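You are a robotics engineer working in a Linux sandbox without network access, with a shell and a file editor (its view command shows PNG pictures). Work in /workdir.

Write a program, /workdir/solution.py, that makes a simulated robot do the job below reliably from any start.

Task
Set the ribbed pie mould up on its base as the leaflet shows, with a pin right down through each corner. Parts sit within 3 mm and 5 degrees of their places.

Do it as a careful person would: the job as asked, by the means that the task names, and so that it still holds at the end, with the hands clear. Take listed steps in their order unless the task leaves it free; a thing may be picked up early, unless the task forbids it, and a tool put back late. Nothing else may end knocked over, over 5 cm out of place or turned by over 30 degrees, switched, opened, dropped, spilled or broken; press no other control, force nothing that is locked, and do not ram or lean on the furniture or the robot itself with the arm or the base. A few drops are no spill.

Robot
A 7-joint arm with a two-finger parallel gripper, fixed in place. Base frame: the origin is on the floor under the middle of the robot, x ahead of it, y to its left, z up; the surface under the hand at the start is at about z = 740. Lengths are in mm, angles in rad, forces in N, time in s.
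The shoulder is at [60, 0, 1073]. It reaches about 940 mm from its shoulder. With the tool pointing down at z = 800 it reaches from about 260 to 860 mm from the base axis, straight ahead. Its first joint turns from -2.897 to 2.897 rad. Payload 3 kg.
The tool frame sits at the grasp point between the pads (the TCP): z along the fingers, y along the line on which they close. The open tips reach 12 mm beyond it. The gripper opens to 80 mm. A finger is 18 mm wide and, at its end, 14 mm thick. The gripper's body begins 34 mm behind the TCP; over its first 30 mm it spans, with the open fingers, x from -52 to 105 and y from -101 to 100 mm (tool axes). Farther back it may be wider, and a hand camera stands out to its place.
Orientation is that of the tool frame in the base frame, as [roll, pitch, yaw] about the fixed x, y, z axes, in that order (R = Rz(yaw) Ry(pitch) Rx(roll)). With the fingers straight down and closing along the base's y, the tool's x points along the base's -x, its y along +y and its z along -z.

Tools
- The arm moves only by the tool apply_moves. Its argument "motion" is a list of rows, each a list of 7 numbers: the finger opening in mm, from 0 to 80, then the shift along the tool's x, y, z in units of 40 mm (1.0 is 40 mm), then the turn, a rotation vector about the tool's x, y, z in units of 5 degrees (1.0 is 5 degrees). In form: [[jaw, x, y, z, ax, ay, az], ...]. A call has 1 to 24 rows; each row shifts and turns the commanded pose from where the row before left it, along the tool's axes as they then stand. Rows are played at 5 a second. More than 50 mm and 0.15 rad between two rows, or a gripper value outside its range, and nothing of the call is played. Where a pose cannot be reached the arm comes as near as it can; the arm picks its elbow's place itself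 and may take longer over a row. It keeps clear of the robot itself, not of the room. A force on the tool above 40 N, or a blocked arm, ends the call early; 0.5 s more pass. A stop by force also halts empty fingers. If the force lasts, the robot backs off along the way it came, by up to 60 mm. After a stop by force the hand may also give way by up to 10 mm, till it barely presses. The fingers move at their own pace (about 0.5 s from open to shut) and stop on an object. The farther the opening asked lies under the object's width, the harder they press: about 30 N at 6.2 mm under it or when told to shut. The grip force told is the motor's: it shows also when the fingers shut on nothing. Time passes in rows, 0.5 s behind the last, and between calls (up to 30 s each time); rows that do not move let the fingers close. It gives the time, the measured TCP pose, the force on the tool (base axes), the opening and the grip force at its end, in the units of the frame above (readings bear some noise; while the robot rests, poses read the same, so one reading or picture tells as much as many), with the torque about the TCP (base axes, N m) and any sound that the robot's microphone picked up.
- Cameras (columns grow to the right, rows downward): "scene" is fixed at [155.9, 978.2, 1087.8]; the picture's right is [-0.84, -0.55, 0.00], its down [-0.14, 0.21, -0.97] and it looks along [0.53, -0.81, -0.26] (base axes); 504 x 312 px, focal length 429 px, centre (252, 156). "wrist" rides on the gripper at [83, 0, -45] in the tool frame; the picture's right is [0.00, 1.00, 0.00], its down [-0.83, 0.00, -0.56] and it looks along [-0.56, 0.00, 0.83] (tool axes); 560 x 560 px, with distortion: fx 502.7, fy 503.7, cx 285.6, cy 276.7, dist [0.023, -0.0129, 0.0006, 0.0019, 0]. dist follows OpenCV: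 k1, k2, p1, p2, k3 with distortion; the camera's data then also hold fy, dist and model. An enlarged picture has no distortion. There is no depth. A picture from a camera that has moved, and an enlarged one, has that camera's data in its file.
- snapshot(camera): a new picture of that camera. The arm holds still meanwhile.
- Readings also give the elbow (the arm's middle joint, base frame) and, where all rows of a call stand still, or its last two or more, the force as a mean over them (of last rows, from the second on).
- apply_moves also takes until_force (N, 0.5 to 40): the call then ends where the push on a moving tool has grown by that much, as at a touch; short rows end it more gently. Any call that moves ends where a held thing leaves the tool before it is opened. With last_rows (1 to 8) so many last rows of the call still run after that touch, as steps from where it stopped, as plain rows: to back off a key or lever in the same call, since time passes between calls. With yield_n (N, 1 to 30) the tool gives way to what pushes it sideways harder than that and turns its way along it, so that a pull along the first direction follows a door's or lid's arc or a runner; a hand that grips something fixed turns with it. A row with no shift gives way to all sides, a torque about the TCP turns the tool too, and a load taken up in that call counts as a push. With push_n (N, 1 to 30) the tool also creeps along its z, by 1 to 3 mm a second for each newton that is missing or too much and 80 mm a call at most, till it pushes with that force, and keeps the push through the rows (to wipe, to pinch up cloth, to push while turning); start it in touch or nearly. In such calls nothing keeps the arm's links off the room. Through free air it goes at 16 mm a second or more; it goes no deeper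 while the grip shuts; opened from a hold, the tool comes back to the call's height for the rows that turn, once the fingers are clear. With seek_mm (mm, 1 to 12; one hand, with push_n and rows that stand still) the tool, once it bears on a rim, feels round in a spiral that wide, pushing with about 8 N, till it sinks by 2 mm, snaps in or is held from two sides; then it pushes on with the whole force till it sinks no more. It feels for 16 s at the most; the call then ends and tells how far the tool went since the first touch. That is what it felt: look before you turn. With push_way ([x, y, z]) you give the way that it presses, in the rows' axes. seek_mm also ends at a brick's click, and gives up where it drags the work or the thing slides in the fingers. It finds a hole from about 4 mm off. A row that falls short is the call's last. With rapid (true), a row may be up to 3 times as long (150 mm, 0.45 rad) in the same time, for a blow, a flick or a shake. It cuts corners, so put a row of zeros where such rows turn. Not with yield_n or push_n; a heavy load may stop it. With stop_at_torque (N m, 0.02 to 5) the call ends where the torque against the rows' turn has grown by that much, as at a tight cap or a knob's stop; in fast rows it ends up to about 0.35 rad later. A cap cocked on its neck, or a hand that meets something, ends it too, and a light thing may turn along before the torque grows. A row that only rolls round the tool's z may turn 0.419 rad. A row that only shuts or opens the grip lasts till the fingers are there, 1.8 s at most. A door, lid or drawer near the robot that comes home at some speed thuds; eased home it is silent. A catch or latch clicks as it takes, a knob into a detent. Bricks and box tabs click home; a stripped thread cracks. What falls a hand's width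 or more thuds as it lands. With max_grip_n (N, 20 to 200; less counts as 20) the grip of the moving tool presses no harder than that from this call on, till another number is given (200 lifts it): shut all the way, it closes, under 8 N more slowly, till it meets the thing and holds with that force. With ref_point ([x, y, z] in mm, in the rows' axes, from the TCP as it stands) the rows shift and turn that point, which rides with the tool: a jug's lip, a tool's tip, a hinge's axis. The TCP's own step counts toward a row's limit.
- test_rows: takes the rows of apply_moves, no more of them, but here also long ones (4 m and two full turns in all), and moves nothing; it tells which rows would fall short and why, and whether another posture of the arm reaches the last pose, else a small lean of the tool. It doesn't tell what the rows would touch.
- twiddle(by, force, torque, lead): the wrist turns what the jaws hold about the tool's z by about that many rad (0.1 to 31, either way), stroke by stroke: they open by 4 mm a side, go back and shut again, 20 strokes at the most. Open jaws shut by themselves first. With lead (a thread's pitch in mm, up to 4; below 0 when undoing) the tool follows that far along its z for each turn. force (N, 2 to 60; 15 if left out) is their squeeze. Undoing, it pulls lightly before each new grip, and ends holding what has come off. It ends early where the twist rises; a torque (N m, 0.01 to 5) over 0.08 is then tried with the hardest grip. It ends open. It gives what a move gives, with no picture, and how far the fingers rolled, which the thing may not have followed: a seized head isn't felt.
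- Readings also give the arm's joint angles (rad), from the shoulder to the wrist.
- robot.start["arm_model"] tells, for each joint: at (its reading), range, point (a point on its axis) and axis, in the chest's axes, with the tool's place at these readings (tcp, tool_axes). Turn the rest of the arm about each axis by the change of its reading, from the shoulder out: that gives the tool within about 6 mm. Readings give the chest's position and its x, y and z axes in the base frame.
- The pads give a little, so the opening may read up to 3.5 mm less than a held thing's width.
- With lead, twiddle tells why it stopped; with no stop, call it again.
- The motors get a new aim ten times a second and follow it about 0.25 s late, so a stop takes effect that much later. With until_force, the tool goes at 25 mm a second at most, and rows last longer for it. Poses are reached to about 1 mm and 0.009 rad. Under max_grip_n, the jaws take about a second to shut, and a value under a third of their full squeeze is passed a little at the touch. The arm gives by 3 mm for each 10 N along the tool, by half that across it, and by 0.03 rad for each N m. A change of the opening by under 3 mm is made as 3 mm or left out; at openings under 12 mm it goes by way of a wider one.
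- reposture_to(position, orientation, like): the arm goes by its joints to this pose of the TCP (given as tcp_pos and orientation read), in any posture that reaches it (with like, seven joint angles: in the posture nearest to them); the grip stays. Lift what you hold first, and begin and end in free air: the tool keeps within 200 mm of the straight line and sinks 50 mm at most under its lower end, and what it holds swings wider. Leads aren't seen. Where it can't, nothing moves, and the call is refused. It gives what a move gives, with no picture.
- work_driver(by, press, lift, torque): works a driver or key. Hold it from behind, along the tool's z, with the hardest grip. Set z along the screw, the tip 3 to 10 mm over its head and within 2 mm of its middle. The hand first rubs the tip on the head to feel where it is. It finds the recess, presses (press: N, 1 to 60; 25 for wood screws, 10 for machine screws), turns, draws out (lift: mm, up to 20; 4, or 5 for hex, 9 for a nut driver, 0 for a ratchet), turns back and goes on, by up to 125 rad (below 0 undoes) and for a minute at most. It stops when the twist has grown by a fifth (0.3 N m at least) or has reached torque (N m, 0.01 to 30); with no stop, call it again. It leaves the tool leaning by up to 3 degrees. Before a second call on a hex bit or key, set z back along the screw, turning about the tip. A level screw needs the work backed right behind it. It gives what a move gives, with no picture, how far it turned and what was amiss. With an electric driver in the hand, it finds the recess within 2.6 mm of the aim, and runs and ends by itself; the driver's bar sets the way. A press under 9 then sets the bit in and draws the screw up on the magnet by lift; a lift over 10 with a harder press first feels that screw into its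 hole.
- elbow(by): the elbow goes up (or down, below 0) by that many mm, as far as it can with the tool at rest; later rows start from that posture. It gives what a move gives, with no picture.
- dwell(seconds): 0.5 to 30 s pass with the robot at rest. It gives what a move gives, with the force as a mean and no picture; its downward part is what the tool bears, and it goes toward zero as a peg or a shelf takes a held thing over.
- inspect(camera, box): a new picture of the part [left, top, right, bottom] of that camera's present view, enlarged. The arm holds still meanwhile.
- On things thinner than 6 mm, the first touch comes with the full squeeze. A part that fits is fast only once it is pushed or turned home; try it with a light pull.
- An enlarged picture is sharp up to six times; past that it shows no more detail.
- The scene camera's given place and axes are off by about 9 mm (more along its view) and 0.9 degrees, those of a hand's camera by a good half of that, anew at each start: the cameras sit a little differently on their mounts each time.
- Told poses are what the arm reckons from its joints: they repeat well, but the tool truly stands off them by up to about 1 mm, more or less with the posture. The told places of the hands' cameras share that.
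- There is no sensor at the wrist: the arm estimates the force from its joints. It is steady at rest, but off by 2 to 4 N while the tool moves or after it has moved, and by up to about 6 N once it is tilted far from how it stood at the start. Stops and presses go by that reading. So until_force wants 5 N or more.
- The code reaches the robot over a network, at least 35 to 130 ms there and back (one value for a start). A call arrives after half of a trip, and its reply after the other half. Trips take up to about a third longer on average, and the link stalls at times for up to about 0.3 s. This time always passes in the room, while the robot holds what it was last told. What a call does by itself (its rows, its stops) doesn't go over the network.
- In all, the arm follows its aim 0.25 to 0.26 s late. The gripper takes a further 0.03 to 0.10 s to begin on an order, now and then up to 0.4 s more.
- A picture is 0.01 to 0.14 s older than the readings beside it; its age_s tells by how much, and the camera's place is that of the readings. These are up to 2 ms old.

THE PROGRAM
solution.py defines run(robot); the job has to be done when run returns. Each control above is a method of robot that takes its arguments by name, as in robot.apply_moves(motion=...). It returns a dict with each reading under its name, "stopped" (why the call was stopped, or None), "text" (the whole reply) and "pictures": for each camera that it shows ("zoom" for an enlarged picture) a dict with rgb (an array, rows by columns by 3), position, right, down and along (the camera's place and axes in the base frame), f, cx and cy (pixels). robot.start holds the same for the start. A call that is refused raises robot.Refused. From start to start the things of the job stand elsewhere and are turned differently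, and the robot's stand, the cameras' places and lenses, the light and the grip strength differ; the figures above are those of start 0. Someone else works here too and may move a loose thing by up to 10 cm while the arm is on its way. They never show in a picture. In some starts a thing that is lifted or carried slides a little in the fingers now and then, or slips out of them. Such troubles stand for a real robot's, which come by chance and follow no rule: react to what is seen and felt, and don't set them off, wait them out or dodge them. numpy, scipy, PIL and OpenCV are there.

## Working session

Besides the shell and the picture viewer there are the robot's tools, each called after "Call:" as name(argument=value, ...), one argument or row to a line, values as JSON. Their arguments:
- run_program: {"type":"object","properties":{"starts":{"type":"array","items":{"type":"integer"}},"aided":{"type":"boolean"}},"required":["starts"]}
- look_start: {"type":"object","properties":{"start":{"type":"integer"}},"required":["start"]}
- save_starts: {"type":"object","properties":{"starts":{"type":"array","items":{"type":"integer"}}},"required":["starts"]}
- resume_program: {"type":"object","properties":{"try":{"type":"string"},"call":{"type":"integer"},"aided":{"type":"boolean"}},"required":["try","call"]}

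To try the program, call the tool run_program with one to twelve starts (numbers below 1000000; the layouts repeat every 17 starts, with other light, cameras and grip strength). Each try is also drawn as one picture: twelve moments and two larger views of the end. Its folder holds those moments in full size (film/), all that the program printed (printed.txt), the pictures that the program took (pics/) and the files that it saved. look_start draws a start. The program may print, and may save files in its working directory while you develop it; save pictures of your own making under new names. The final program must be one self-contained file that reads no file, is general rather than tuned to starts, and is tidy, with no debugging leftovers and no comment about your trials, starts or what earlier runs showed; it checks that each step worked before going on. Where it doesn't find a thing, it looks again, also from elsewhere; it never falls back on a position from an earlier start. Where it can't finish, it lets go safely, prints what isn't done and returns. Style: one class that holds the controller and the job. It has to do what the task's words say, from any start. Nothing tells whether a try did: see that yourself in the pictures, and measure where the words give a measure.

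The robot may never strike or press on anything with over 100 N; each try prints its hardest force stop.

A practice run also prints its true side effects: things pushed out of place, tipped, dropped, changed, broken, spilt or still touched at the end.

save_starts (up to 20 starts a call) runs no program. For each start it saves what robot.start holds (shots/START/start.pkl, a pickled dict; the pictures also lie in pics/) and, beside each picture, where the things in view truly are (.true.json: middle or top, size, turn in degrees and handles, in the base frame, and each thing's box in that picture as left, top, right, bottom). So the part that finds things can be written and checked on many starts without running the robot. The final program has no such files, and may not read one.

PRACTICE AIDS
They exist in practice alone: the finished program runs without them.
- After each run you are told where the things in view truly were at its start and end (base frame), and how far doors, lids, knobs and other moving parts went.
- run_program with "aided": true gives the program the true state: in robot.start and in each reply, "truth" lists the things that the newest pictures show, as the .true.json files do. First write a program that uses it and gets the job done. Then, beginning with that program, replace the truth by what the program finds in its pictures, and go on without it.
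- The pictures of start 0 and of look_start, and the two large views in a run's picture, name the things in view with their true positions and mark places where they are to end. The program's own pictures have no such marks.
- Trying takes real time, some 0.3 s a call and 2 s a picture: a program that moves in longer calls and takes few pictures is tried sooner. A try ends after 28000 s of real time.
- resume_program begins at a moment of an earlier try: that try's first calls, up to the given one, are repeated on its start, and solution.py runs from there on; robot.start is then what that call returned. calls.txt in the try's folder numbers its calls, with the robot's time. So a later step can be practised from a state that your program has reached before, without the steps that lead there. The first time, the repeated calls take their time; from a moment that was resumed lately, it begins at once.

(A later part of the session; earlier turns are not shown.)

```bash
cd /workdir && cat dev/p1_geom.py; cat dev/p9_dev.py; cat dev/lib.py dev/w3.py dev/mf.py
```

```text
"""Sets the ribbed pie mould up on its base: two ends, two sides, then a pin through each corner.

Everything is measured with the hand camera, by fitting the edges of the known parts to its
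pictures.  Lengths are in mm and angles in rad; a pose is a 4 x 4 matrix in the base frame.
"""
from contextlib import suppress
from itertools import chain, product
from types import SimpleNamespace as Record

import cv2
import numpy as np
from scipy.ndimage import gaussian_filter1d, map_coordinates
from scipy.optimize import least_squares
from scipy.spatial.transform import Rotation

DEG = np.pi / 180
EX, EY, EZ = np.eye(3)
TABLE_Z = 740.0
SHOULDER = np.array([60.0, 0.0, 1073.0])
HAND_BOXES = [((-52, -101, -64), (105, 101, -34)), ((-70, -105, -230), (125, 105, -64))]
HAND_CORNERS = np.array([corner for low, high in HAND_BOXES for corner in product(*zip(low, high))])
FINGER_TIP = 12.0

# The base: origin under its middle, x along it.  The walls stand in its groove.
BASE_HALF, BASE_TOP, GROOVE_FLOOR = (114.8, 59.8), 8.0, 3.0
CORNER_X, CORNER_Y = 90.0, 36.0
# A wall: origin under the middle of its foot, x along it, a hinge tube at each end.
TUBE_R, SINK_R, BORE_R, SINK_DEPTH = 6.5, 4.25, 3.0, 1.25
WALL_TOP, BEAD_Z, BEAD_R, FOOT_HALF, FOOT_TOP = 61.8, 59.85, 1.8, 5.85, 1.35
# A pin: origin in the middle of its ring, z up, the ring in the x-z plane.
RING_R, WIRE_R, SHAFT_R, PIN_LENGTH, CONE_LENGTH, TIP_R = 8.8, 2.2, 2.4, 77.0, 5.0, 0.8
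# Gripped across its rim, the ring settles between the jaws askew by this angle.
RING_SKEW = 15 * DEG
# The pin holder: origin under its middle, x along its row of holes.
HOLDER_HALF, HOLDER_TOP, HOLDER_HOLES, RING_Z = (90.0, 25.0), 36.0, (-67.5, -22.5, 22.5, 67.5), 83.0
# The leaflet: origin in the middle of its lower edge, z up the leaning sheet, y toward its back.
SHEET_HALF, SHEET_HEIGHT, SHEET_LEAN = 210.0, 297.0, 26.8 * DEG


def box(half_x, half_y, bottom, top, x=0.0):
    return np.array([x - half_x, -half_y, bottom]), np.array([x + half_x, half_y, top])


def wall_kind(name, rank, span, half, tube, offsets):
    """span is the distance of the tubes from the middle, half that of the plate's ends, tube their heights."""
    boxes = [box(half, BEAD_R, 0, WALL_TOP), box(half, FOOT_HALF, 0, FOOT_TOP)]
    return Record(name=name, rank=rank, span=span, half=half, tube=tube,
                  boxes=boxes + [box(TUBE_R, TUBE_R, *tube, x) for x in (-span, span)],
                  thickness=2 * BEAD_R, offsets=offsets, heights=(50, 56, 62),
                  pitches=(0, 6, 12, 18), rolls=(0, 5, 10, 15, 20, 26),
                  width=WALL_TOP, middle=WALL_TOP / 2, foot=WALL_TOP / 2, rest=6.3)


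# Standing, a part is gripped across its thickness, at one of the offsets and heights, with one of the pitches and
# rolls (degrees).  Lying, it is gripped across its width at the z of its middle, which is then rest above the
# table and foot away from its lower end.
END = wall_kind("end", 0, CORNER_Y, 28.7, (0.0, 29.5), (0, 10, -10))
SIDE = wall_kind("side", 1, CORNER_X, 82.9, (30.6, WALL_TOP), (30, 20, 40, 50))
PIN = Record(name="pin", rank=2, half=0.0,
             boxes=[box(RING_R + WIRE_R, WIRE_R, -11, 11), box(SHAFT_R, SHAFT_R, -PIN_LENGTH, -11)],
             thickness=2 * WIRE_R, offsets=(0, 3, -3), heights=(3,), pitches=(0, 6, 12, 18), rolls=(0, 3, 6),
             width=2 * (RING_R + WIRE_R), middle=0.0, foot=PIN_LENGTH, rest=WIRE_R)
BASE = Record(name="base", boxes=[box(*BASE_HALF, 0, GROOVE_FLOOR)])
HOLDER = Record(name="pin holder", boxes=[box(*HOLDER_HALF, 0, HOLDER_TOP)])
LEAFLET = Record(name="leaflet", boxes=[box(SHEET_HALF, 1, 0, SHEET_HEIGHT)])


# ---------------------------------------------------------------- poses

def pose(position=(0, 0, 0), turn=(0, 0, 0)):
    """The pose at this position, turned by this rotation vector."""
    T = np.eye(4)
    T[:3, :3], T[:3, 3] = Rotation.from_rotvec(turn).as_matrix(), position
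    return T


def upright(position, yaw):
    return pose(position, (0, 0, yaw))


def lying(kind, position, yaw):
    """The pose of a part that lies flat with its middle at this position, its foot a right angle left of yaw."""
    return upright(position, yaw) @ pose(turn=(np.pi / 2, 0, 0)) @ pose((0, 0, -kind.middle))


def along_axis(position, axis):
    """The pose at this position with its z along the axis and its x level."""
    return upright(position, np.arctan2(axis[1], axis[0]) + np.pi / 2) @ pose(turn=(np.arccos(axis[2]), 0, 0))


def spun(T, width):
    """A pin's pose in the tool frame, turned about its shaft so that the ring lies between jaws of this width."""
    return T @ upright((0, 0, 0), np.arctan2(T[1, 1], T[1, 0]) - (width < RING_R + WIRE_R) * np.pi / 2)


def beside(T, half, point):
    """How far the point is outside the rectangle with these half sides round T, seen from above."""
    return length(np.maximum(np.abs(apply(inv(T), point)[..., :2]) - half, 0))


def middle_of(part):
    return apply(part.pose, (0, 0, part.kind.middle))


def times_at(spots, part):
    """How many of these spots are about where the part is."""
    return sum(length(spot - middle_of(part)) < 15 for spot in spots)


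def lies(T):
    return T[2, 2] < 0.7


def inv(T):
    return np.linalg.inv(T)


def apply(T, points):
    return np.asarray(points, float) @ T[:3, :3].T + T[:3, 3]


def shifted(T, by):
    return pose(by) @ T


def turn_of(T):
    return Rotation.from_matrix(T[:3, :3]).as_rotvec()


def yaw_of(T):
    return np.arctan2(T[1, 0], T[0, 0])


def wrap(angle, period=2 * np.pi):
    return (angle + period / 2) % period - period / 2


def length(v):
    return np.linalg.norm(v, axis=-1)


def unit(v):
    return v / np.maximum(length(v), 1e-9)[..., None]


def both_ways(values):
    return sorted({sign * value for value in values for sign in (1, -1)})


def level(angle):
    """The level unit vector in this direction."""
    return np.array([np.cos(angle), np.sin(angle), 0.0])


def all_round(distance):
    """Level shifts by this distance, in eight directions."""
    return [pose(distance * level(turn * DEG)) for turn in range(0, 360, 45)]


def hand(position, heading, pitch=0.0, roll=0.0):
    """The tool pointing down with its camera facing along heading; pitch turns the view downward."""
    return upright(position, heading) @ pose(turn=(0, np.pi, 0)) @ pose(turn=(roll, 0, 0)) @ pose(turn=(0, pitch, 0))


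def lean_and_heading(T):
    """Splits a tool pose into its lean from straight down (a rotation vector) and its heading."""
    axis = np.cross(-EZ, T[:3, 2])
    lean = unit(axis) * np.arctan2(length(axis), -T[2, 2])
    return lean, wrap(yaw_of(pose(turn=-lean) @ T) + np.pi)


# ---------------------------------------------------------------- camera

def camera_pose(picture):
    """The pose that is told for the camera of a picture."""
    axes = np.column_stack([picture["right"], picture["down"], picture["along"]])
    return pose(picture["position"], Rotation.from_matrix(axes).as_rotvec())


def view_of(picture, mount, camera, **state):
    """A picture with its lens, its pose (the told one, corrected by mount) and the state in which it was taken."""
    told = camera_pose(picture)
    return Record(rgb=np.asarray(picture["rgb"], np.float32), told=told, pose=told @ mount,
                  tool=told @ mount @ inv(camera), **state,
                  f=np.array([picture["f"], picture.get("fy", picture["f"])]),
                  c=np.array([picture["cx"], picture["cy"]]) - 0.5,
                  dist=np.asarray(picture.get("dist", np.zeros(5)), float))


def distort(view, q):
    k1, k2, p1, p2, k3 = view.dist
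    x, y = np.moveaxis(np.clip(q, -1.2, 1.2), -1, 0)
    r2 = x * x + y * y
    gain = r2 * (k1 + r2 * (k2 + r2 * k3))
    return q + np.stack([x * gain + 2 * p1 * x * y + p2 * (r2 + 2 * x * x),
                         y * gain + p1 * (r2 + 2 * y * y) + 2 * p2 * x * y], -1)


def project(view, points):
    q = (points - view.pose[:3, 3]) @ view.pose[:3, :3]
    return distort(view, q[..., :2] / np.maximum(q[..., 2:], 1e-3)) * view.f + view.c


def rays(view, pixels):
    seen = (np.asarray(pixels, float) - view.c) / view.f
    q = seen
    for _ in range(4):
        q = q + seen - distort(view, q)
    return unit(np.concatenate([q, np.ones_like(q[..., :1])], -1) @ view.pose[:3, :3].T)


def on_plane(view, pixels, z):
    """Where the rays of these pixels come down to the height z."""
    d, eye = rays(view, pixels), view.pose[:3, 3]
    return eye + d * ((z - eye[2]) / np.minimum(d[..., 2], -1e-3))[..., None]


def inside(view, pixels, margin=0):
    return np.all((pixels >= margin) & (pixels <= np.array(view.rgb.shape[1::-1]) - 1 - margin), -1)


def sample(image, pixels):
    """The image's channels at these pixels."""
    at = [pixels[..., 1], pixels[..., 0]]
    return np.stack([map_coordinates(image[..., k], at, order=1, mode="nearest") for k in range(image.shape[2])], -1)


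def behind_box(eye, points, low, high):
    """Which of the points the box hides from the eye."""
    d = points - eye
    d = np.where(np.abs(d) < 1e-9, 1e-9, d)
    a, b = (np.asarray(low) - eye) / d, (np.asarray(high) - eye) / d
    enter, leave = np.minimum(a, b).max(-1), np.maximum(a, b).min(-1)
    return (enter < leave) & (enter < 1) & (leave > 0)


def finger_boxes(opening):
    """The fingers as boxes (low corner, high corner) in the tool frame."""
    y = opening / 2
    parts = [((-10, y, -8), (10, y + 15, 12)), ((-12, y, -20), (12, y + 22, -8)), ((-13, y, -40), (13, y + 28, -20))]
    return parts + [((lo[0], -hi[1], lo[2]), (hi[0], -lo[1], hi[2])) for lo, hi in parts]


def behind_fingers(view, points):
    to_tool = inv(view.tool)
    eye, points = apply(to_tool, view.pose[:3, 3]), apply(to_tool, points)
    hidden = np.zeros(points.shape[:-1], bool)
    for low, high in finger_boxes(view.opening):
        hidden |= behind_box(eye, points, np.array(low) - (1.5, 0.3, 1.5), np.array(high) + (1.5, 0.3, 1.5))
    return hidden


def behind_things(things, view, points, margin=0.7):
    """Which of the points these things hide in the view."""
    hidden = np.zeros(points.shape[:-1], bool)
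    for thing in things:
        eye, local = apply(inv(thing.pose), view.pose[:3, 3]), apply(inv(thing.pose), points)
        for low, high in thing.kind.boxes:
            hidden |= behind_box(eye, local, low - margin, high + margin)
    return hidden


# ---- development trace
import os, pickle, time, traceback, sys
_fit = fit
_state = Record(job=None, n=0, seen={}, drop=None, drops=0, lifts=0)
DROPS = @DROPS@
def _r(x, k=2): return np.round(np.asarray(x, float), k).tolist()
def _say(*a):
    with open('trace.txt', 'a') as f: print(*a, file=f)
def _log(f, who, views, outline, guess):
    D = inv(guess) @ f.pose; v = views[0]
    _say(f'   fit {who} v{getattr(v, "n", "?")} {outline.__qualname__.split(".")[0]} sup {f.support:.2f} n {len(f.hits)} d', _r(D[:3, 3]), _r(turn_of(D) / DEG), 'eff', _r(f.effort, 1))
    if hasattr(v, 'n'):
        if not hasattr(v, 'drawn'): v.drawn = v.rgb.astype(np.uint8).copy()
        for p, h in zip(project(v, apply(f.pose, f.points)), f.hits):
            if np.abs(p).max() < 2000: cv2.circle(v.drawn, tuple(np.int32(p * 16)), 14, (0, 255, 0) if h > 0.4 else (255, 0, 255), -1, cv2.LINE_AA, 4)
        cv2.imwrite(f'fit_{v.n:03d}.jpg', v.drawn[..., ::-1])
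def fit(views, outline, guess, *a, **k):
    f = _fit(views, outline, guess, *a, **k); who = sys._getframe(1).f_code.co_name
    if who not in ('walls_in', 'fit_mount', 'holder_in', '<listcomp>', 'best_fit', 'lying_in', 'fallen_pin'): _log(f, who, views, outline, guess)
    return f
_best_fit = best_fit
def best_fit(views, outline, guess, *a, **k):
    f = _best_fit(views, outline, guess, *a, **k); _log(f, sys._getframe(1).f_code.co_name, views, outline, guess); return f
_fallen_pin = fallen_pin
def fallen_pin(views, z, others):
    f = _fallen_pin(views, z, others)
    if f:
        for v in views: _log(_fit([v], pin_outline, f.pose, (0.01,) * 3 + (0, 0, 0), (0.8,), brass, others), 'fallen_pin', [v], pin_outline, f.pose)
    _say('  PIN', f and ('centre', _r(apply(f.pose, (0, 0, -33)), 1), 'tilt', _r(np.arccos(f.pose[2, 2]) / DEG, 0), 'roll', _r(np.arcsin(f.pose[2, 0]) / DEG, 0), 'sup', _r(f.support)))
    return f
class _Proxy:
    def __init__(s, robot): s.r = robot; s.start = robot.start; s.Refused = robot.Refused; s.calls = 0
    def __getattr__(s, name):
        def call(**k):
            if name == 'apply_moves' and _state.drop is not None and _state.job.held:
                rows = k['motion']
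                if _state.drop < len(rows):
                    i = _state.drop; _state.drop = None; _say('  ** DEV DROP at row', i)
                    w = min(80, _state.job.held.width + 14); more = (rows + [[0] * 7] * 3)[i:i + 3]
                    if i: getattr(s.r, name)(motion=rows[:i - 5]) if i > 16 else None
                    k = dict(motion=(rows[i - 5:i] if i > 16 else rows[:i]) + [[w] + r[1:] for r in more] + [[0] * 7] * 5)
                else: _state.drop -= len(rows)
            if s.calls > 800: raise KeyError('dev call cap')
            d = getattr(s.r, name)(**k); s.calls += 1
            if name == 'apply_moves':
                fr = sys._getframe(1); names = []
                while fr and len(names) < 6:
                    if fr.f_code.co_name not in ('play', 'call', 'wrapped'): names.append(fr.f_code.co_name)
                    fr = fr.f_back
                _say(f'  #{s.calls} t{d["time_s"]} {"<".join(names[:2])} rows {len(k["motion"])}', d['tcp_pos'], 'F', d['ft_force'], 'op', d['opening'], 'q', _r(d['joint angles'], 1), ('STOP ' + str(d['stopped'])[:60]) if d['stopped'] else '',
                     ' | '.join(l for l in d['text'].splitlines() if any(w in l.lower() for w in ('sound', 'heard', 'short', 'thud', 'click'))))
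            elif d.get('truth'):
                _state.truth = d['truth']
                for x in d['truth']:
                    old = _state.seen.setdefault(x['name'], [])
                    if all(length(np.array(x['centre']) - o) > 4 for o in old):
                        old.append(np.array(x['centre']))
                        if x['centre'][2] < 800 and (s.calls > 45 or len(old) > {'brass ring pin': 4, 'mould end': 2, 'mould side': 2}.get(x['name'], 1)): _say('  TRUTH', x['name'], x['centre'], x['yaw'], x['tilt'])
            return d
        return call
def _parts(parts): return [(t.kind.name, _r(middle_of(t), 0)) for t in parts]
def _wrap(name):
    orig = getattr(MouldJob, name)
    def wrapped(self, *a, **k):
        _state.job = self; t0 = time.process_time()
        if name in ('plan_grip', 'ramps') and 'best_stroke' in (sys._getframe(1).f_code.co_name, sys._getframe(2).f_code.co_name): return orig(self, *a, **k)
        _say(f'> {name}', *[getattr(x, 'name', getattr(getattr(x, 'kind', None), 'name', '')) for x in a])
        if name == 'take':
            _state.lifts += 1; _state.drop = None
            rng = np.random.default_rng(int(abs(self.base[0, 3]) * 1000) + _state.lifts)
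            if DROPS and _state.drops < DROPS[1] and rng.random() < DROPS[0] and a[0].part.kind.name in DROPS[2]:
                _state.drop = int(rng.integers(3, 20)); _state.drops += 1
        try: r = orig(self, *a, **k)
        except RuntimeError as e: _say(f'! {name}: {e}'); raise
        if name == 'calibrate': _say('  mount', _r(self.mount[:3, 3]), _r(turn_of(self.mount) / DEG), 'base', _r(self.base[:3, 3]), _r(yaw_of(self.base) / DEG))
        if name in ('survey', 'seek', 'regroup', 'stand_up', 'rake'): _say('  loose', _parts(self.loose), 'fallen', _parts(self.fallen), 'leaflet', self.leaflet is not None)
        if name == 'plan_grip':
            T = r and r.part.pose @ r.grip.hand
            _say('  grip', r and (_r(T[:3, 3], 0), _r(r.grip.hand[:3, 3]), 'lean', _r(lean_and_heading(T)[0] / DEG, 0), 'reach', _r(spare_reach(T)), 'op', r.opening), 'cpu', _r(time.process_time() - t0, 1))
        if name in ('ramps', 'free_spots'): _say('  n', len(r), 'cpu', _r(time.process_time() - t0, 1))
        if name == 'best_stroke': _say(' ', a[1].__name__[:4], r and (_r(r.start, 0), _r(r.by, 0), 'ring ->', _r(r.end[:3, 3], 0)), 'cpu', _r(time.process_time() - t0, 1))
        if name in ('release', 'swing_up'): _state.drop = None
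        if name == 'check':
            for s in self.fitted(): _say('  seat', _r((s.pose - s.place)[:3, 3]), _r(wrap(yaw_of(s.pose) - yaw_of(s.place), np.pi) / DEG), 'tilt', _r(s.pose[:2, 2] / DEG))
        return r
    setattr(MouldJob, name, wrapped)
for _n in ('calibrate survey seek plan_grip pick take hover put_wall put_pin check release refind_base stand_up swing_up best_stroke drag '
           'raise_wall raise_pin clear_away make_room measure_askew take_out set_aside regroup note_fallen_pins note_fallen_walls rake let_go look_round ramps free_spots count_pins').split(): _wrap(_n)
_look, _settle, _height = MouldJob.look, MouldJob.settle, MouldJob.height_over
def look(self):
    v = _look(self); _state.n += 1; v.n = _state.n
    with open('views.pkl', 'ab') as f:
        pickle.dump(dict(n=v.n, call=self.robot.calls, told=v.told, pose=v.pose, tool=v.tool, opening=v.opening, f=v.f, c=v.c, dist=v.dist, png=cv2.imencode('.png', v.rgb.astype(np.uint8))[1],
                         base=self.base, held=self.held and (self.held.kind.name, self.held.pose), slots=[s.pose for s in self.slots], truth=getattr(_state, 'truth', None),
                         things=[(t.kind.name, t.pose) for t in self.around()]), f)
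    _say(f'  look v{v.n} #{self.robot.calls}')
    if self.held:
        k = self.held.kind; c = apply(v.tool @ self.held.pose, (0, 0, -33 if k is PIN else 30.9))
        near = [x for x in getattr(_state, 'truth', None) or [] if k.name in x['name'] and length(x['centre'] - c) < 40]
        for x in near: _say('   inhand truth-est', _r((x['centre'] - c) @ (v.tool @ self.held.pose)[:3, :3], 1), 'tilt', x['tilt'], 'yaw', _r(wrap(x['yaw'] - yaw_of(v.tool @ self.held.pose) / DEG, 180), 1))
    return v
def settle(self, goal, points, *a):
    _settle(self, goal, points, *a); _say('   settled', _r(apply(self.tool, points) - apply(goal, points)))
def height_over(self, place):
    h = _height(self, place); _say('   height', _r(h), 'xy', _r((inv(self.base) @ self.tool @ self.held.pose - place)[:2, 3])); return h
MouldJob.look, MouldJob.settle, MouldJob.height_over = look, settle, height_over
def run(robot):
    t0 = time.process_time()
    try: MouldJob(_Proxy(robot)).run()
    except Exception as e: _say(traceback.format_exc()); print('EXC', repr(e))
    tr = getattr(_state, 'truth', None) or []
    b = [x for x in tr if x['name'] == 'mould base']
    if b:
        B = upright(np.array(b[0]['centre']) - (0, 0, 4), b[0]['yaw'] * DEG); out = []
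        for name, want, yaw in (('mould end', (90, 0, 34), 90), ('mould side', (0, 36, 34), 0), ('brass ring pin', (90, 36, 47), 0)):
            for x in tr:
                if x['name'] == name: out.append((length(np.abs(apply(inv(B), x['centre'])) - want), abs(wrap(x['yaw'] - b[0]['yaw'] - yaw, 180)), x['tilt']))
        good = sum(e < 2.5 and a < 4 and t < 4 for e, a, t in out)
        msg = f'SCORE {good}/8 worst {_r(np.max(out, 0), 1) if out else None}'; _say(msg); print(msg)
    _say('cpu', round(time.process_time() - t0)); print('dev drops', _state.drops)
import sys,time,pickle,glob,re;sys.path.insert(0,'/workdir/dev')
for _f in ('p1_geom','p2_fit','p3_find','p4_plan'): exec(open(f'/workdir/dev/{_f}.py').read())
from mont import mont
from mf import views as _views
KINDS={k.name:k for k in (END,SIDE,PIN,HOLDER,LEAFLET)}
def load(run,ns=None):
    V={}
    for n,d in _views(run).items():
        if ns is None or n in ns:
            v=Record(**d); v.rgb=cv2.imdecode(d['png'],1).astype(np.float32); V[n]=v
    return V
def draw(v,outline,T,im=None,col=(255,0,255)):
    im=v.rgb.astype(np.uint8).copy() if im is None else im
    for p in project(v,apply(T,outline(apply(inv(T),v.pose[:3,3]))[:,0])):
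        if np.abs(p).max()<2000: cv2.circle(im,tuple(np.int32(p*16)),12,col,-1,cv2.LINE_AA,4)
    return im
def rr(x,k=2): return np.round(np.asarray(x,float),k).tolist()
from t16 import *
def vjob(run,n):
    V=load(run); v=V[n]
    first=[u for u in V.values() if u.things and sum(k in('end','side') for k,_ in u.things)>=3]
    homes=[T for k,T in first[0].things if k in('end','side')] if first else None
    J=job(dict(base=v.base,slots=v.slots,things=v.things,homes=homes))
    th=[Record(kind=KINDS[k],pose=T) for k,T in v.things]
    J.loose=[t for t in th if t.kind in (END,SIDE,PIN) and not lies(t.pose)]; J.fallen=[t for t in th if t.kind in (END,SIDE,PIN) and lies(t.pose)]; J.lifts=[]
    return J,v
def plan_im(J,part=None,name=''):
    im=np.full((420,480,3),255,np.uint8)
    for q in px(J.obstacles(but=part)): cv2.circle(im,tuple(q),1,(90,90,90),-1)
    if part:
        for q in px(cloud([part])[1:]): cv2.circle(im,tuple(q),1,(255,0,0),-1)
        a,b=px(apply(part.pose,[(-part.kind.half,0,0),(part.kind.half,0,0)])); cv2.line(im,tuple(a),tuple(b),(255,0,255),2)
        for r in J.ramps(part.kind,but=part): cv2.circle(im,tuple(px(r.pose[None,:3,3])[0]),2,(0,0,255),-1)
    for q in px(np.array([T[:3,3] for T in J.homes])): cv2.circle(im,tuple(q),4,(0,160,0),1)
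    cv2.circle(im,tuple(px(SHOULDER[None])[0]),400,(200,200,200)); cv2.putText(im,name,(5,15),0,0.5,(0,0,0))
    return im
if __name__=='__main__':
    ims=[]
    for run,n in (('034_start30',63),('034_start30',180),('031_start5',54)):
        J,v=vjob(run,n)
        if not J.fallen: print(run,n,'no fallen'); continue
        part=J.fallen[0]; R=J.ramps(part.kind,but=part)
        print(run,n,len(R),[rr(r.cost,1) for r in R], J.plan_lift(part) is not None)
        pts=J.obstacles(but=part)
        print(' grip strain',sorted(rr(strain(part.pose@g.hand,part.kind.width+9,pts),1) for g in flat_grips(part.kind))[:5])
        ims.append(plan_im(J,part,f'{run}/{n}'))
    cv2.imwrite('/workdir/pics/a.png',np.hstack(ims)[...,::-1])
import sys;sys.path.insert(0,'/workdir/dev')
from mont import *
import pickle,os
def views(run):
    out={}
    with open(f'/workdir/runs/{run}/views.pkl','rb') as f:
        while True:
            try: d=pickle.load(f)
            except EOFError: return out
            out[d['n']]=d
if __name__=='__main__':
    ims=[]
    for a in sys.argv[2:]:
        run,ns=a.split(':'); V=None
        for n in ns.split(','):
            f=f'/workdir/runs/{run}/fit_{int(n):03d}.jpg'
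            if os.path.exists(f): ims.append(cv2.imread(f)[...,::-1])
            else: V=V or views(run); ims.append(cv2.imdecode(V[int(n)]['png'],1))
    mont(ims,int(sys.argv[1]),'/workdir/pics/a.png',560 if len(ims)<=3 else 480 if len(ims)<=6 else 400)
```

```bash
cd /workdir && sed -n 110,318p dev/p3_find.py; cat dev/p4_plan.py
```

```text
    walls = []
    for wall in sorted(found, key=lambda wall: -wall.likeness):
        if wall.likeness > 0.48 and all(length(wall.pose[:3, 3] - other.pose[:3, 3]) > 18 for other in walls):
            walls.append(wall)
    return walls


def table_warmth(view):
    """The usual warmth in a picture that shows mostly the table."""
    light = view.rgb.mean(2)
    return np.median(hue(view)[light > np.percentile(light, 40)])


def leaflet_in(views):
    """The leaflet, or None: a straight border from table to paper, with print on the paper behind it."""
    best, best_score = None, 0.5
    grid = np.stack(np.meshgrid(np.arange(-210, 211, 6.0), [0], np.arange(20, 130, 6.0)), -1).reshape(-1, 3)
    rim = line((-600, 0, 0), (600, 0, 0), 241)[:, 0]
    maps = []
    for view in views:
        light, pale = cv2.GaussianBlur(view.rgb.mean(2), (0, 0), 1), hue(view) < view.warmth - 0.13
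        top = np.percentile(light, 90)
        maps.append(np.float32(np.dstack([pale & (light > 0.7 * top), ~pale, light < 0.4 * top, clear_of_fingers(view)])))

    def shares(points):
        """How much of paper, table and print the pictures show at these points."""
        total = np.zeros(points.shape[:-1] + (4,))
        for view, kinds in zip(views, maps):
            pixels = project(view, points)
            seen = sample(kinds, pixels)
            total += seen * (seen[..., 3:] * inside(view, pixels)[..., None])
        return np.moveaxis(total[..., :3] / np.maximum(total[..., 3:], 1), -1, 0)

    for view, kinds in zip(views, maps):
        paper = cv2.morphologyEx((kinds[..., 0] * kinds[..., 3]).astype(np.uint8), cv2.MORPH_OPEN, np.ones((3, 3)))
        lines = cv2.HoughLinesP(cv2.Canny(paper * 255, 50, 100), 1, 0.5 * DEG, 70, minLineLength=130, maxLineGap=12)
        for ends in [] if lines is None else lines.reshape(-1, 2, 2)[:12]:
            a, b = on_plane(view, ends, TABLE_Z)
            if np.cross(b - a, view.pose[:3, 3] - a)[2] > 0:
                a, b = b, a
            T = upright((a + b) / 2, np.arctan2(*(b - a)[1::-1]))
            sheet = T @ pose(turn=(-SHEET_LEAN, 0, 0))
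            border = shares(apply(sheet, rim + 5 * EZ))[0] * shares(apply(T, rim - 8 * EY))[1]
            run = np.convolve(border, np.ones(85), "same")
            middle = rim[np.flatnonzero(run >= run.max() - 0.5)].mean(0)
            paper_share, _, print_share = shares(apply(sheet, grid + middle)).mean(1)
            score = run.max() / 85 * min(paper_share / 0.4, 1) * min(print_share / 0.08, 1)
            if score > best_score:
                best, best_score = Record(kind=LEAFLET, pose=sheet @ pose(middle)), score
    return best


def orange(view):
    """A picture that is bright where the colour is as strong as that of the holder's wood or of brass."""
    if not hasattr(view, "orange"):
        smooth = cv2.GaussianBlur(view.rgb, (0, 0), 0.8)
        view.orange = ((smooth[..., 0] - smooth[..., 2]) / (smooth[..., 0] + smooth[..., 2] + 20))[..., None]
    return view.orange


holder_outline = box_outline(HOLDER_HALF, HOLDER_TOP, -1)


def holder_in(views, z):
    """The pin holder, or None: an orange block of the right size."""
    found = []
    for view in views:
        red, green = np.moveaxis(cv2.GaussianBlur(view.rgb[..., :2], (0, 0), 1), -1, 0)
        wood = (hue(view) > view.warmth + 0.45) & (green > 0.42 * red)
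        for patch in patches(view, wood, z + 0.7 * HOLDER_TOP, 5000, 17):
            if 150 < patch.size[0] < 240 and patch.size[1] < 130:
                patch.pose[2, 3] = z
                found.append(fit([view], holder_outline, patch.pose, (20, 20, 1, 0, 0, 0.2), (25, 15, 8, 3, 1.5), orange))
    found = [f for f in found if f.support > 0.5]
    return Record(kind=HOLDER, pose=max(found, key=lambda f: f.hits.sum()).pose) if found else None


def ring_at(view, guess, spread, others):
    """The fit of the ring of a standing pin, which may be turned any way."""
    turns = [upright((0, 0, 0), turn * DEG) for turn in range(20, 180, 20)]
    return best_fit([view], ring_outline, guess, turns, spread, (4, 2.5, 1.2, 0.6), orange, others, enough=0.5)


def pins_in(view, holder):
    """The pins that stand in the holder, each with its lean along the row of holes and with its turn, if that is large."""
    pins = []
    for x in HOLDER_HOLES:
        ring = ring_at(view, holder.pose @ pose((x, 0, RING_Z)), (3, 2, 0.5, 0, 0, 0.1), ())
        if ring.support > 0.4:
            on_holder = inv(holder.pose) @ ring.pose
            aside, turn = on_holder[0, 3] - x, wrap(yaw_of(on_holder), np.pi)
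            standing = pose((x + aside, 0, RING_Z), (0, aside / (RING_Z - 0.6 * HOLDER_TOP), 0))
            pins.append(Record(kind=PIN, pose=holder.pose @ standing @ upright((0, 0, 0), turn * (abs(turn) > 25 * DEG))))
    return pins


def brass(view):
    """A picture that is bright where the colour is that of brass, which is yellower than the holder's wood."""
    if not hasattr(view, "brass"):
        red, green, blue = np.moveaxis(np.log(cv2.GaussianBlur(view.rgb, (0, 0), 0.9) + 8), -1, 0)
        warm = red - blue - view.warmth
        ruddy = red - green - np.median((red - green)[np.abs(warm) < 0.15])
        view.brass = (np.clip(warm - 0.15, 0, 0.7) * np.clip((warm - 6 * ruddy) / 0.2 + 0.8, 0, 1))[..., None]
    return view.brass


def stray_brass(view, others):
    """The mask of the brass in the picture that is neither a pin among these things nor a drawing on the leaflet."""
    mask = cv2.morphologyEx(np.uint8(brass(view)[..., 0] > 0.36), cv2.MORPH_OPEN, np.ones((3, 3))) & clear_of_fingers(view) > 0
    far = view.pose[:3, 3] + 2000 * rays(view, np.argwhere(mask)[:, ::-1])
    mask[mask] = ~np.any([behind_things([thing for thing in others + view.load if thing.kind is kind], view, far, margin)
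                          for kind, margin in ((PIN, 3), (LEAFLET, 0))], 0)
    return mask


def brass_cloud(views, z, others):
    """Points from the height z up at which two pictures show stray brass and none plainly shows anything else."""
    masks = [stray_brass(view, others) for view in views]
    points = np.concatenate([on_plane(view, 3 * np.argwhere(mask[::3, ::3])[:, None, ::-1], z + np.arange(0, 100, 1.7))
                             for view, mask in zip(views, masks)]).reshape(-1, 3)
    ayes = noes = 0
    for view, mask in zip(views, masks):
        pixels = project(view, points)
        shown = inside(view, pixels) & ~behind_fingers(view, points) & ~behind_things(others + view.load, view, points, 0)
        stray, any_brass = sample(np.dstack([mask, brass(view)]), pixels).T
        ayes, noes = ayes + (shown & (stray > 0.5)), noes + (shown & (any_brass < 0.2))
    return points[(ayes > 1) & (noes == 0)]


def off_wire(T, points):
    """How far the points are from the middle line of the wire of a pin at T."""
    x, y, z = apply(inv(T), points).T
    return np.minimum(np.hypot(np.hypot(x, z) - RING_R, y),
                      length(np.c_[x, y, z - np.clip(z, 2 - PIN_LENGTH, -RING_R)]))


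def fallen_pin(views, z, others):
    """The fit of a pin that lies or leans in any way above the height z, from pictures of it from all round; or None."""
    random = np.random.default_rng(0)
    points = random.permutation(brass_cloud(views, z, others))[:800]
    if len(points) < 30:
        return None
    shaft, most = None, 0
    for a, b in random.choice(points, (400, 2)):
        along = (points - a) @ unit(b - a)
        on_line = (length(points - a - along[:, None] * unit(b - a)) < 3) & (np.abs(along) < PIN_LENGTH)
        if (count := len(set(along[on_line] // 3))) > most:
            shaft, most = points[on_line], count
    middle = shaft.mean(0)
    axis = np.linalg.svd(shaft - middle, full_matrices=False)[2][0]
    fits = []
    for way, spin in product((axis, -axis), (0, 45, 90, 135)):
        foot, head = np.percentile((shaft - middle) @ way, (1, 99))
        guesses = [along_axis(middle + ring * way, way) @ upright((0, 0, 0), spin * DEG)
                   for ring in (head - RING_R - 1, foot + PIN_LENGTH - 1)]
        change = least_squares(lambda x: off_wire(guesses[0] @ pose(x[:3], x[3:]), points), np.zeros(6),
                               loss="arctan", f_scale=3.5, x_scale=(1, 1, 1, 0.03, 0.03, 0.1), max_nfev=20).x
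        fits += [fit(views, pin_outline, T, (2, 2, 3, 0.04, 0.04, 0.3), (4, 2, 1.2, 0.8), brass, others)
                 for T in guesses + [guesses[0] @ pose(change[:3], change[3:])]]
    explained = np.array([(off_wire(found.pose, points) < 3.5).sum() for found in fits])
    sunk = np.array([max(0, z - 2 - found.pose[2, 3] + RING_R * length(found.pose[2, [0, 2]])) for found in fits])
    return fits[np.argmax([found.support for found in fits] + explained / (explained.max() + 1) - sunk / 10)]


def fit_lying(views, kind, guess, reaches, others, changes=()):
    """Measures a part that lies about flat.  One picture can't tell its height and tilt, so these then stay."""
    deep = len(views) > 1
    outline, paint = (pin_outline, brass) if kind is PIN else (flat_outline(kind), tone)
    return best_fit(views, outline, guess, changes, (5, 4 * deep, 5, 0.15 * deep, 0.1, 0.06 * deep), reaches, paint, others,
                    play=0.3, enough=0.65)


def lying_in(view, kind, z, others):
    """Walls of this kind that may lie at about the height z: patches of their colour and shape, the likeliest first."""
    light, step = view.rgb.mean(2), 1.5
    colour = np.clip((view.warmth - 0.06 - hue(view)) / 0.08, 0, 1) * (light > 0.4 * np.percentile(light, 75))
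    grid, plan, valid = plan_view(view, colour, z + kind.rest, step)
    plan *= valid
    plan[plan > 0] *= ~behind_things(others, view, grid[plan > 0])
    ticks = np.arange(-72, 73) * step
    local = apply(inv(lying(kind, (0, 0, 0), 0)), np.stack(np.meshgrid(ticks, ticks, [0]), -1)[:, :, 0])
    shape = np.any([np.all((local >= low) & (local <= high), -1) for low, high in kind.boxes], 0).astype(np.float32)
    band = cv2.dilate(shape, np.ones((13, 13))) - cv2.dilate(shape, np.ones((3, 3)))
    stencil = shape / shape.sum() - band / band.sum()
    found = []
    for degrees in range(0, 360, 4):
        turned = cv2.warpAffine(stencil, cv2.getRotationMatrix2D((72, 72), -degrees, 1), stencil.shape)
        _, likeness, _, (column, row) = cv2.minMaxLoc(cv2.filter2D(plan, -1, turned, borderType=cv2.BORDER_CONSTANT))
        found.append(Record(kind=kind, pose=lying(kind, grid[row, column], degrees * DEG), likeness=likeness, view=view))
    parts = []
    for part in sorted(found, key=lambda part: -part.likeness):
        if part.likeness > 0.35 and all(length(middle_of(part) - middle_of(other)) > 30
                                        or part.pose[:3, 2] @ other.pose[:3, 2] < 0.8 for other in parts):
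            parts.append(part)
    return parts[:4]


def fallen_wall(views, guesses, others):
    """The wall that lies or leans at one of these guesses, from pictures of it from all round; or None."""
    fits = []
    for guess in guesses:
        middle = guess.kind.middle * EZ
        sight = apply(inv(guess.pose), guess.view.pose[:3, 3]) - middle
        changes = [pose(middle + higher * sight / sight[1], tilt * DEG * EX) @ pose(-middle)
                   for higher in (0, 8, 16) for tilt in both_ways((0, 16, 32))]
        fits.append((fit_lying(views, guess.kind, guess.pose, (8, 4, 2, 1, 0.8), others, changes), guess.kind))
    scores = [found.hits.sum() / max(len(found.hits), 1.5 * len(flat_outline(kind)(300 * EY))) for found, kind in fits]
    found, kind = fits[np.argmax(scores)]
    return Record(kind=kind, pose=found.pose) if max(scores) > 0.58 else None


# ---------------------------------------------------------------- reach, room and paths

HALF_TURN = upright((0, 0, 0), np.pi)
FLAT_PITCHES = (0, 15, -15, 28)
# A lying wall is scooped up with one pad, the jaws this far open and the hand leaning back by this angle.
SCOOP_OPENING, SCOOP_LEAN = 44.0, 10 * DEG
UPPER_ARM, FOREARM, WRIST_OFFSET, FLANGE, LEAST_BEND = 326.6, 392.8, 88.0, 207.0, -17 * DEG


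def azimuth(point):
    return np.arctan2(point[1] - SHOULDER[1], point[0] - SHOULDER[0])


def polar(T):
    """A tool pose as [azimuth, radius, height, heading from the azimuth, lean], all seen from the shoulder."""
    lean, heading = lean_and_heading(T)
    around = azimuth(T[:3, 3])
    return np.r_[around, length((T[:3, 3] - SHOULDER)[:2]), T[2, 3], 45 * DEG + wrap(heading - around - 45 * DEG), lean]


def from_polar(q):
    T = pose(turn=q[4:]) @ hand((0, 0, 0), q[0] + q[3])
    T[:3, 3] = SHOULDER[0] + q[1] * np.cos(q[0]), SHOULDER[1] + q[1] * np.sin(q[0]), q[2]
    return T


def spare_reach(T):
    """About how many mm the tool is from the nearest limit of the arm's stretch or of the wrist's bend or roll."""
    way = T[:3, 3] - FLANGE * T[:3, 2] - SHOULDER
    along = way @ T[:3, 2]
    across = length(way - along * T[:3, 2]) - WRIST_OFFSET
    stretch = np.hypot(along, across)
    at_wrist = np.arccos(np.clip((stretch ** 2 + FOREARM ** 2 - UPPER_ARM ** 2) / (2 * stretch * FOREARM), -1, 1))
    bend = np.arctan2(across, along) - at_wrist
    return min(715 - stretch, stretch - 235, 200 * (bend - LEAST_BEND), 2 * (160 - abs(polar(T)[3] / DEG - 45)))


def cloud(things):
    """Points all over these things."""
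    points = [np.zeros((1, 3))]
    for thing in things:
        for low, high in thing.kind.boxes:
            axes = [np.linspace(a, b, 2 + int((b - a) / 10)) for a, b in zip(low, high)]
            points.append(apply(thing.pose, np.stack(np.meshgrid(*axes), -1).reshape(-1, 3)))
    return np.concatenate(points)


def gaps(T, boxes, points):
    """The distances of the points from boxes that are given in the frame T."""
    local = np.ascontiguousarray(apply(inv(T), points).T)
    squares = [sum((axis - axis.clip(a, b)) ** 2 for axis, a, b in zip(local, low, high)) for low, high in boxes]
    return np.sqrt(np.min(squares, 0)).T


def gap(T, boxes, points):
    return gaps(T, boxes, points).min()


def strain(T, opening, points, room=14.0):
    """0 for a pose with reach and room to spare; it grows as they dwindle, to infinity."""
    reach = spare_reach(T)
    possible = reach > 0 and apply(T, HAND_CORNERS)[:, 2].min() > TABLE_Z + BASE_TOP + 2
    free = gap(T, HAND_BOXES + finger_boxes(opening), points) if possible else 0
    return np.inf if free < 2 else 8 * (max(0, 1 - reach / 20) ** 2 + max(0, 1 - free / room) ** 2)


def easiest(places, held, opening, points):
    """The place that the hand gets to most easily with a part held so: (strain, place)."""
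    options = [(place.cost + sum(strain(shifted(place.pose, above * EZ) @ inv(held), opening, points) for above in (0, 80)),
                place) for place in places]
    return min(options, key=lambda option: option[0], default=(np.inf, None))


def straight(start, goal, step):
    """Poses on the straight line from start to goal, at most step mm apart."""
    change = inv(start) @ goal
    count = int(np.ceil(max(length(change[:3, 3]) / step, length(turn_of(change)) / 0.08, 1e-6)))
    return [start @ pose(change[:3, 3] * s, turn_of(change) * s) for s in np.arange(1, count + 1) / count]


def arched(start, goal, rise, pull):
    """Poses from start to goal; the hand crosses over rise mm above the higher one and pull mm nearer to the robot."""
    first, last = polar(start), polar(goal)
    stations = np.array([first, first, last, last])
    stations[1:3, 2] = max(first[2], last[2]) + rise
    farthest = max(max(first[1], last[1]) - pull, 400)
    stations[1:3, 1] = np.minimum(stations[1:3, 1], farthest)
    poses = []
    for a, b in zip(stations, stations[1:]):
        d = b - a
        way = length(np.array([d[0] * max(a[1], b[1]), d[1], d[2]]))
        count = int(np.ceil(max(way / 42, (abs(d[0] + d[3]) + length(d[4:])) / 0.14)))
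        poses += [from_polar(a + d * k / count) for k in range(1, count + 1)]
    return poses or [goal]


def grips(kind):
    """The ways to grip a standing part, the best first: its cost, the hand's pose on it, and its own in the hand."""
    ways = []
    for (i, offset), (j, height), pitch, roll in product(
            enumerate(kind.offsets), enumerate(kind.heights), both_ways(kind.pitches), both_ways(kind.rolls)):
        place = (-offset, 0, height)
        cost = 0.3 * i + 0.8 * j + abs(pitch) / 6 + abs(roll) / kind.rolls[1] * 0.6
        ways += [Record(cost=cost, hand=turn @ hand(place, 0, pitch * DEG, roll * DEG),
                        held=inv(hand(place, 0, pitch * DEG))) for turn in (np.eye(4), HALF_TURN)]
    return sorted(ways, key=lambda way: way.cost)


def on_tips(point, heading, pitch):
    """The tool pose that has the lowest edge of the fingertips at this point."""
    return hand(point, heading, pitch * DEG) @ pose((6 * np.sign(pitch), 0, -FINGER_TIP))


def flat_grips(kind):
    """The same for a lying part: across a pin's ring, or between the foot and the bead of a wall.

    A pin's pose in the hand leaves its skew out, since it is the hand that has to be square to the base's edge.
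    """
    offsets, skews = ((0,), both_ways([RING_SKEW])) if kind is PIN else (both_ways(np.arange(0, kind.half - 15, 10)), (0,))
    ways, depth = [], min(kind.rest - 1, 2.5)
    for offset, skew, heading, pitch in product(offsets, skews, (0, np.pi), FLAT_PITCHES):
        T = inv(lying(kind, (0, 0, 0), 0)) @ on_tips((offset, 0, -depth), heading + (kind is PIN) * np.pi / 2, pitch)
        ways.append(Record(cost=abs(offset) / 25 + abs(pitch) / 8, hand=pose(turn=skew * EY) @ T, held=inv(T)))
    return sorted(ways, key=lambda way: way.cost)


def scoops(kind, edge, out, run, points):
    """Yields the ways to get a pad behind the bead of a wall that lies so far out from this point of the base's edge."""
    leaning = along_axis(edge, np.sin(SCOOP_LEAN) * out + np.cos(SCOOP_LEAN) * EZ)
    grip = hand((-kind.offsets[0], 0, kind.heights[0]), 0)
    for turn in (np.eye(4), HALF_TURN):
        T = leaning @ turn @ grip
        lip = apply(T, (0, np.sign(T[:3, 1] @ out) * SCOOP_OPENING / 2, FINGER_TIP)) - edge
        poses = [shifted(T, (far - lip @ out) * out + (high - lip[2]) * EZ)
                 for far, high in ((WALL_TOP + run + 8, 3), (WALL_TOP, 3), (50, 40), (33, 37))]
        yield Record(hand=poses[0], held=inv(grip), cost=sum(strain(T, SCOOP_OPENING, points) for T in poses))


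def repeats(stroke, old):
    """Whether a stroke is much the same as an old one, or goes the way in which that jammed."""
    if old.jammed:
        return length(old.start - stroke.start) < 25 and unit(old.by) @ unit(stroke.by) > 0.6
    return length(old.start - stroke.start) < 6 and length(old.by - stroke.by) < 12


def keeps_off(things, points, by, room):
    """Whether the points, shifted along by, keep this room from the things; where they lack it, they have to gain it."""
    path = points + np.linspace(0, 1, 20)[:, None, None] * by
    distances = (gaps(thing.pose, thing.kind.boxes, path) for thing in things)
    return all(np.all(d >= np.minimum(room, d[0]) - 0.5) and np.all(d[-1] >= room) for d in distances)
```

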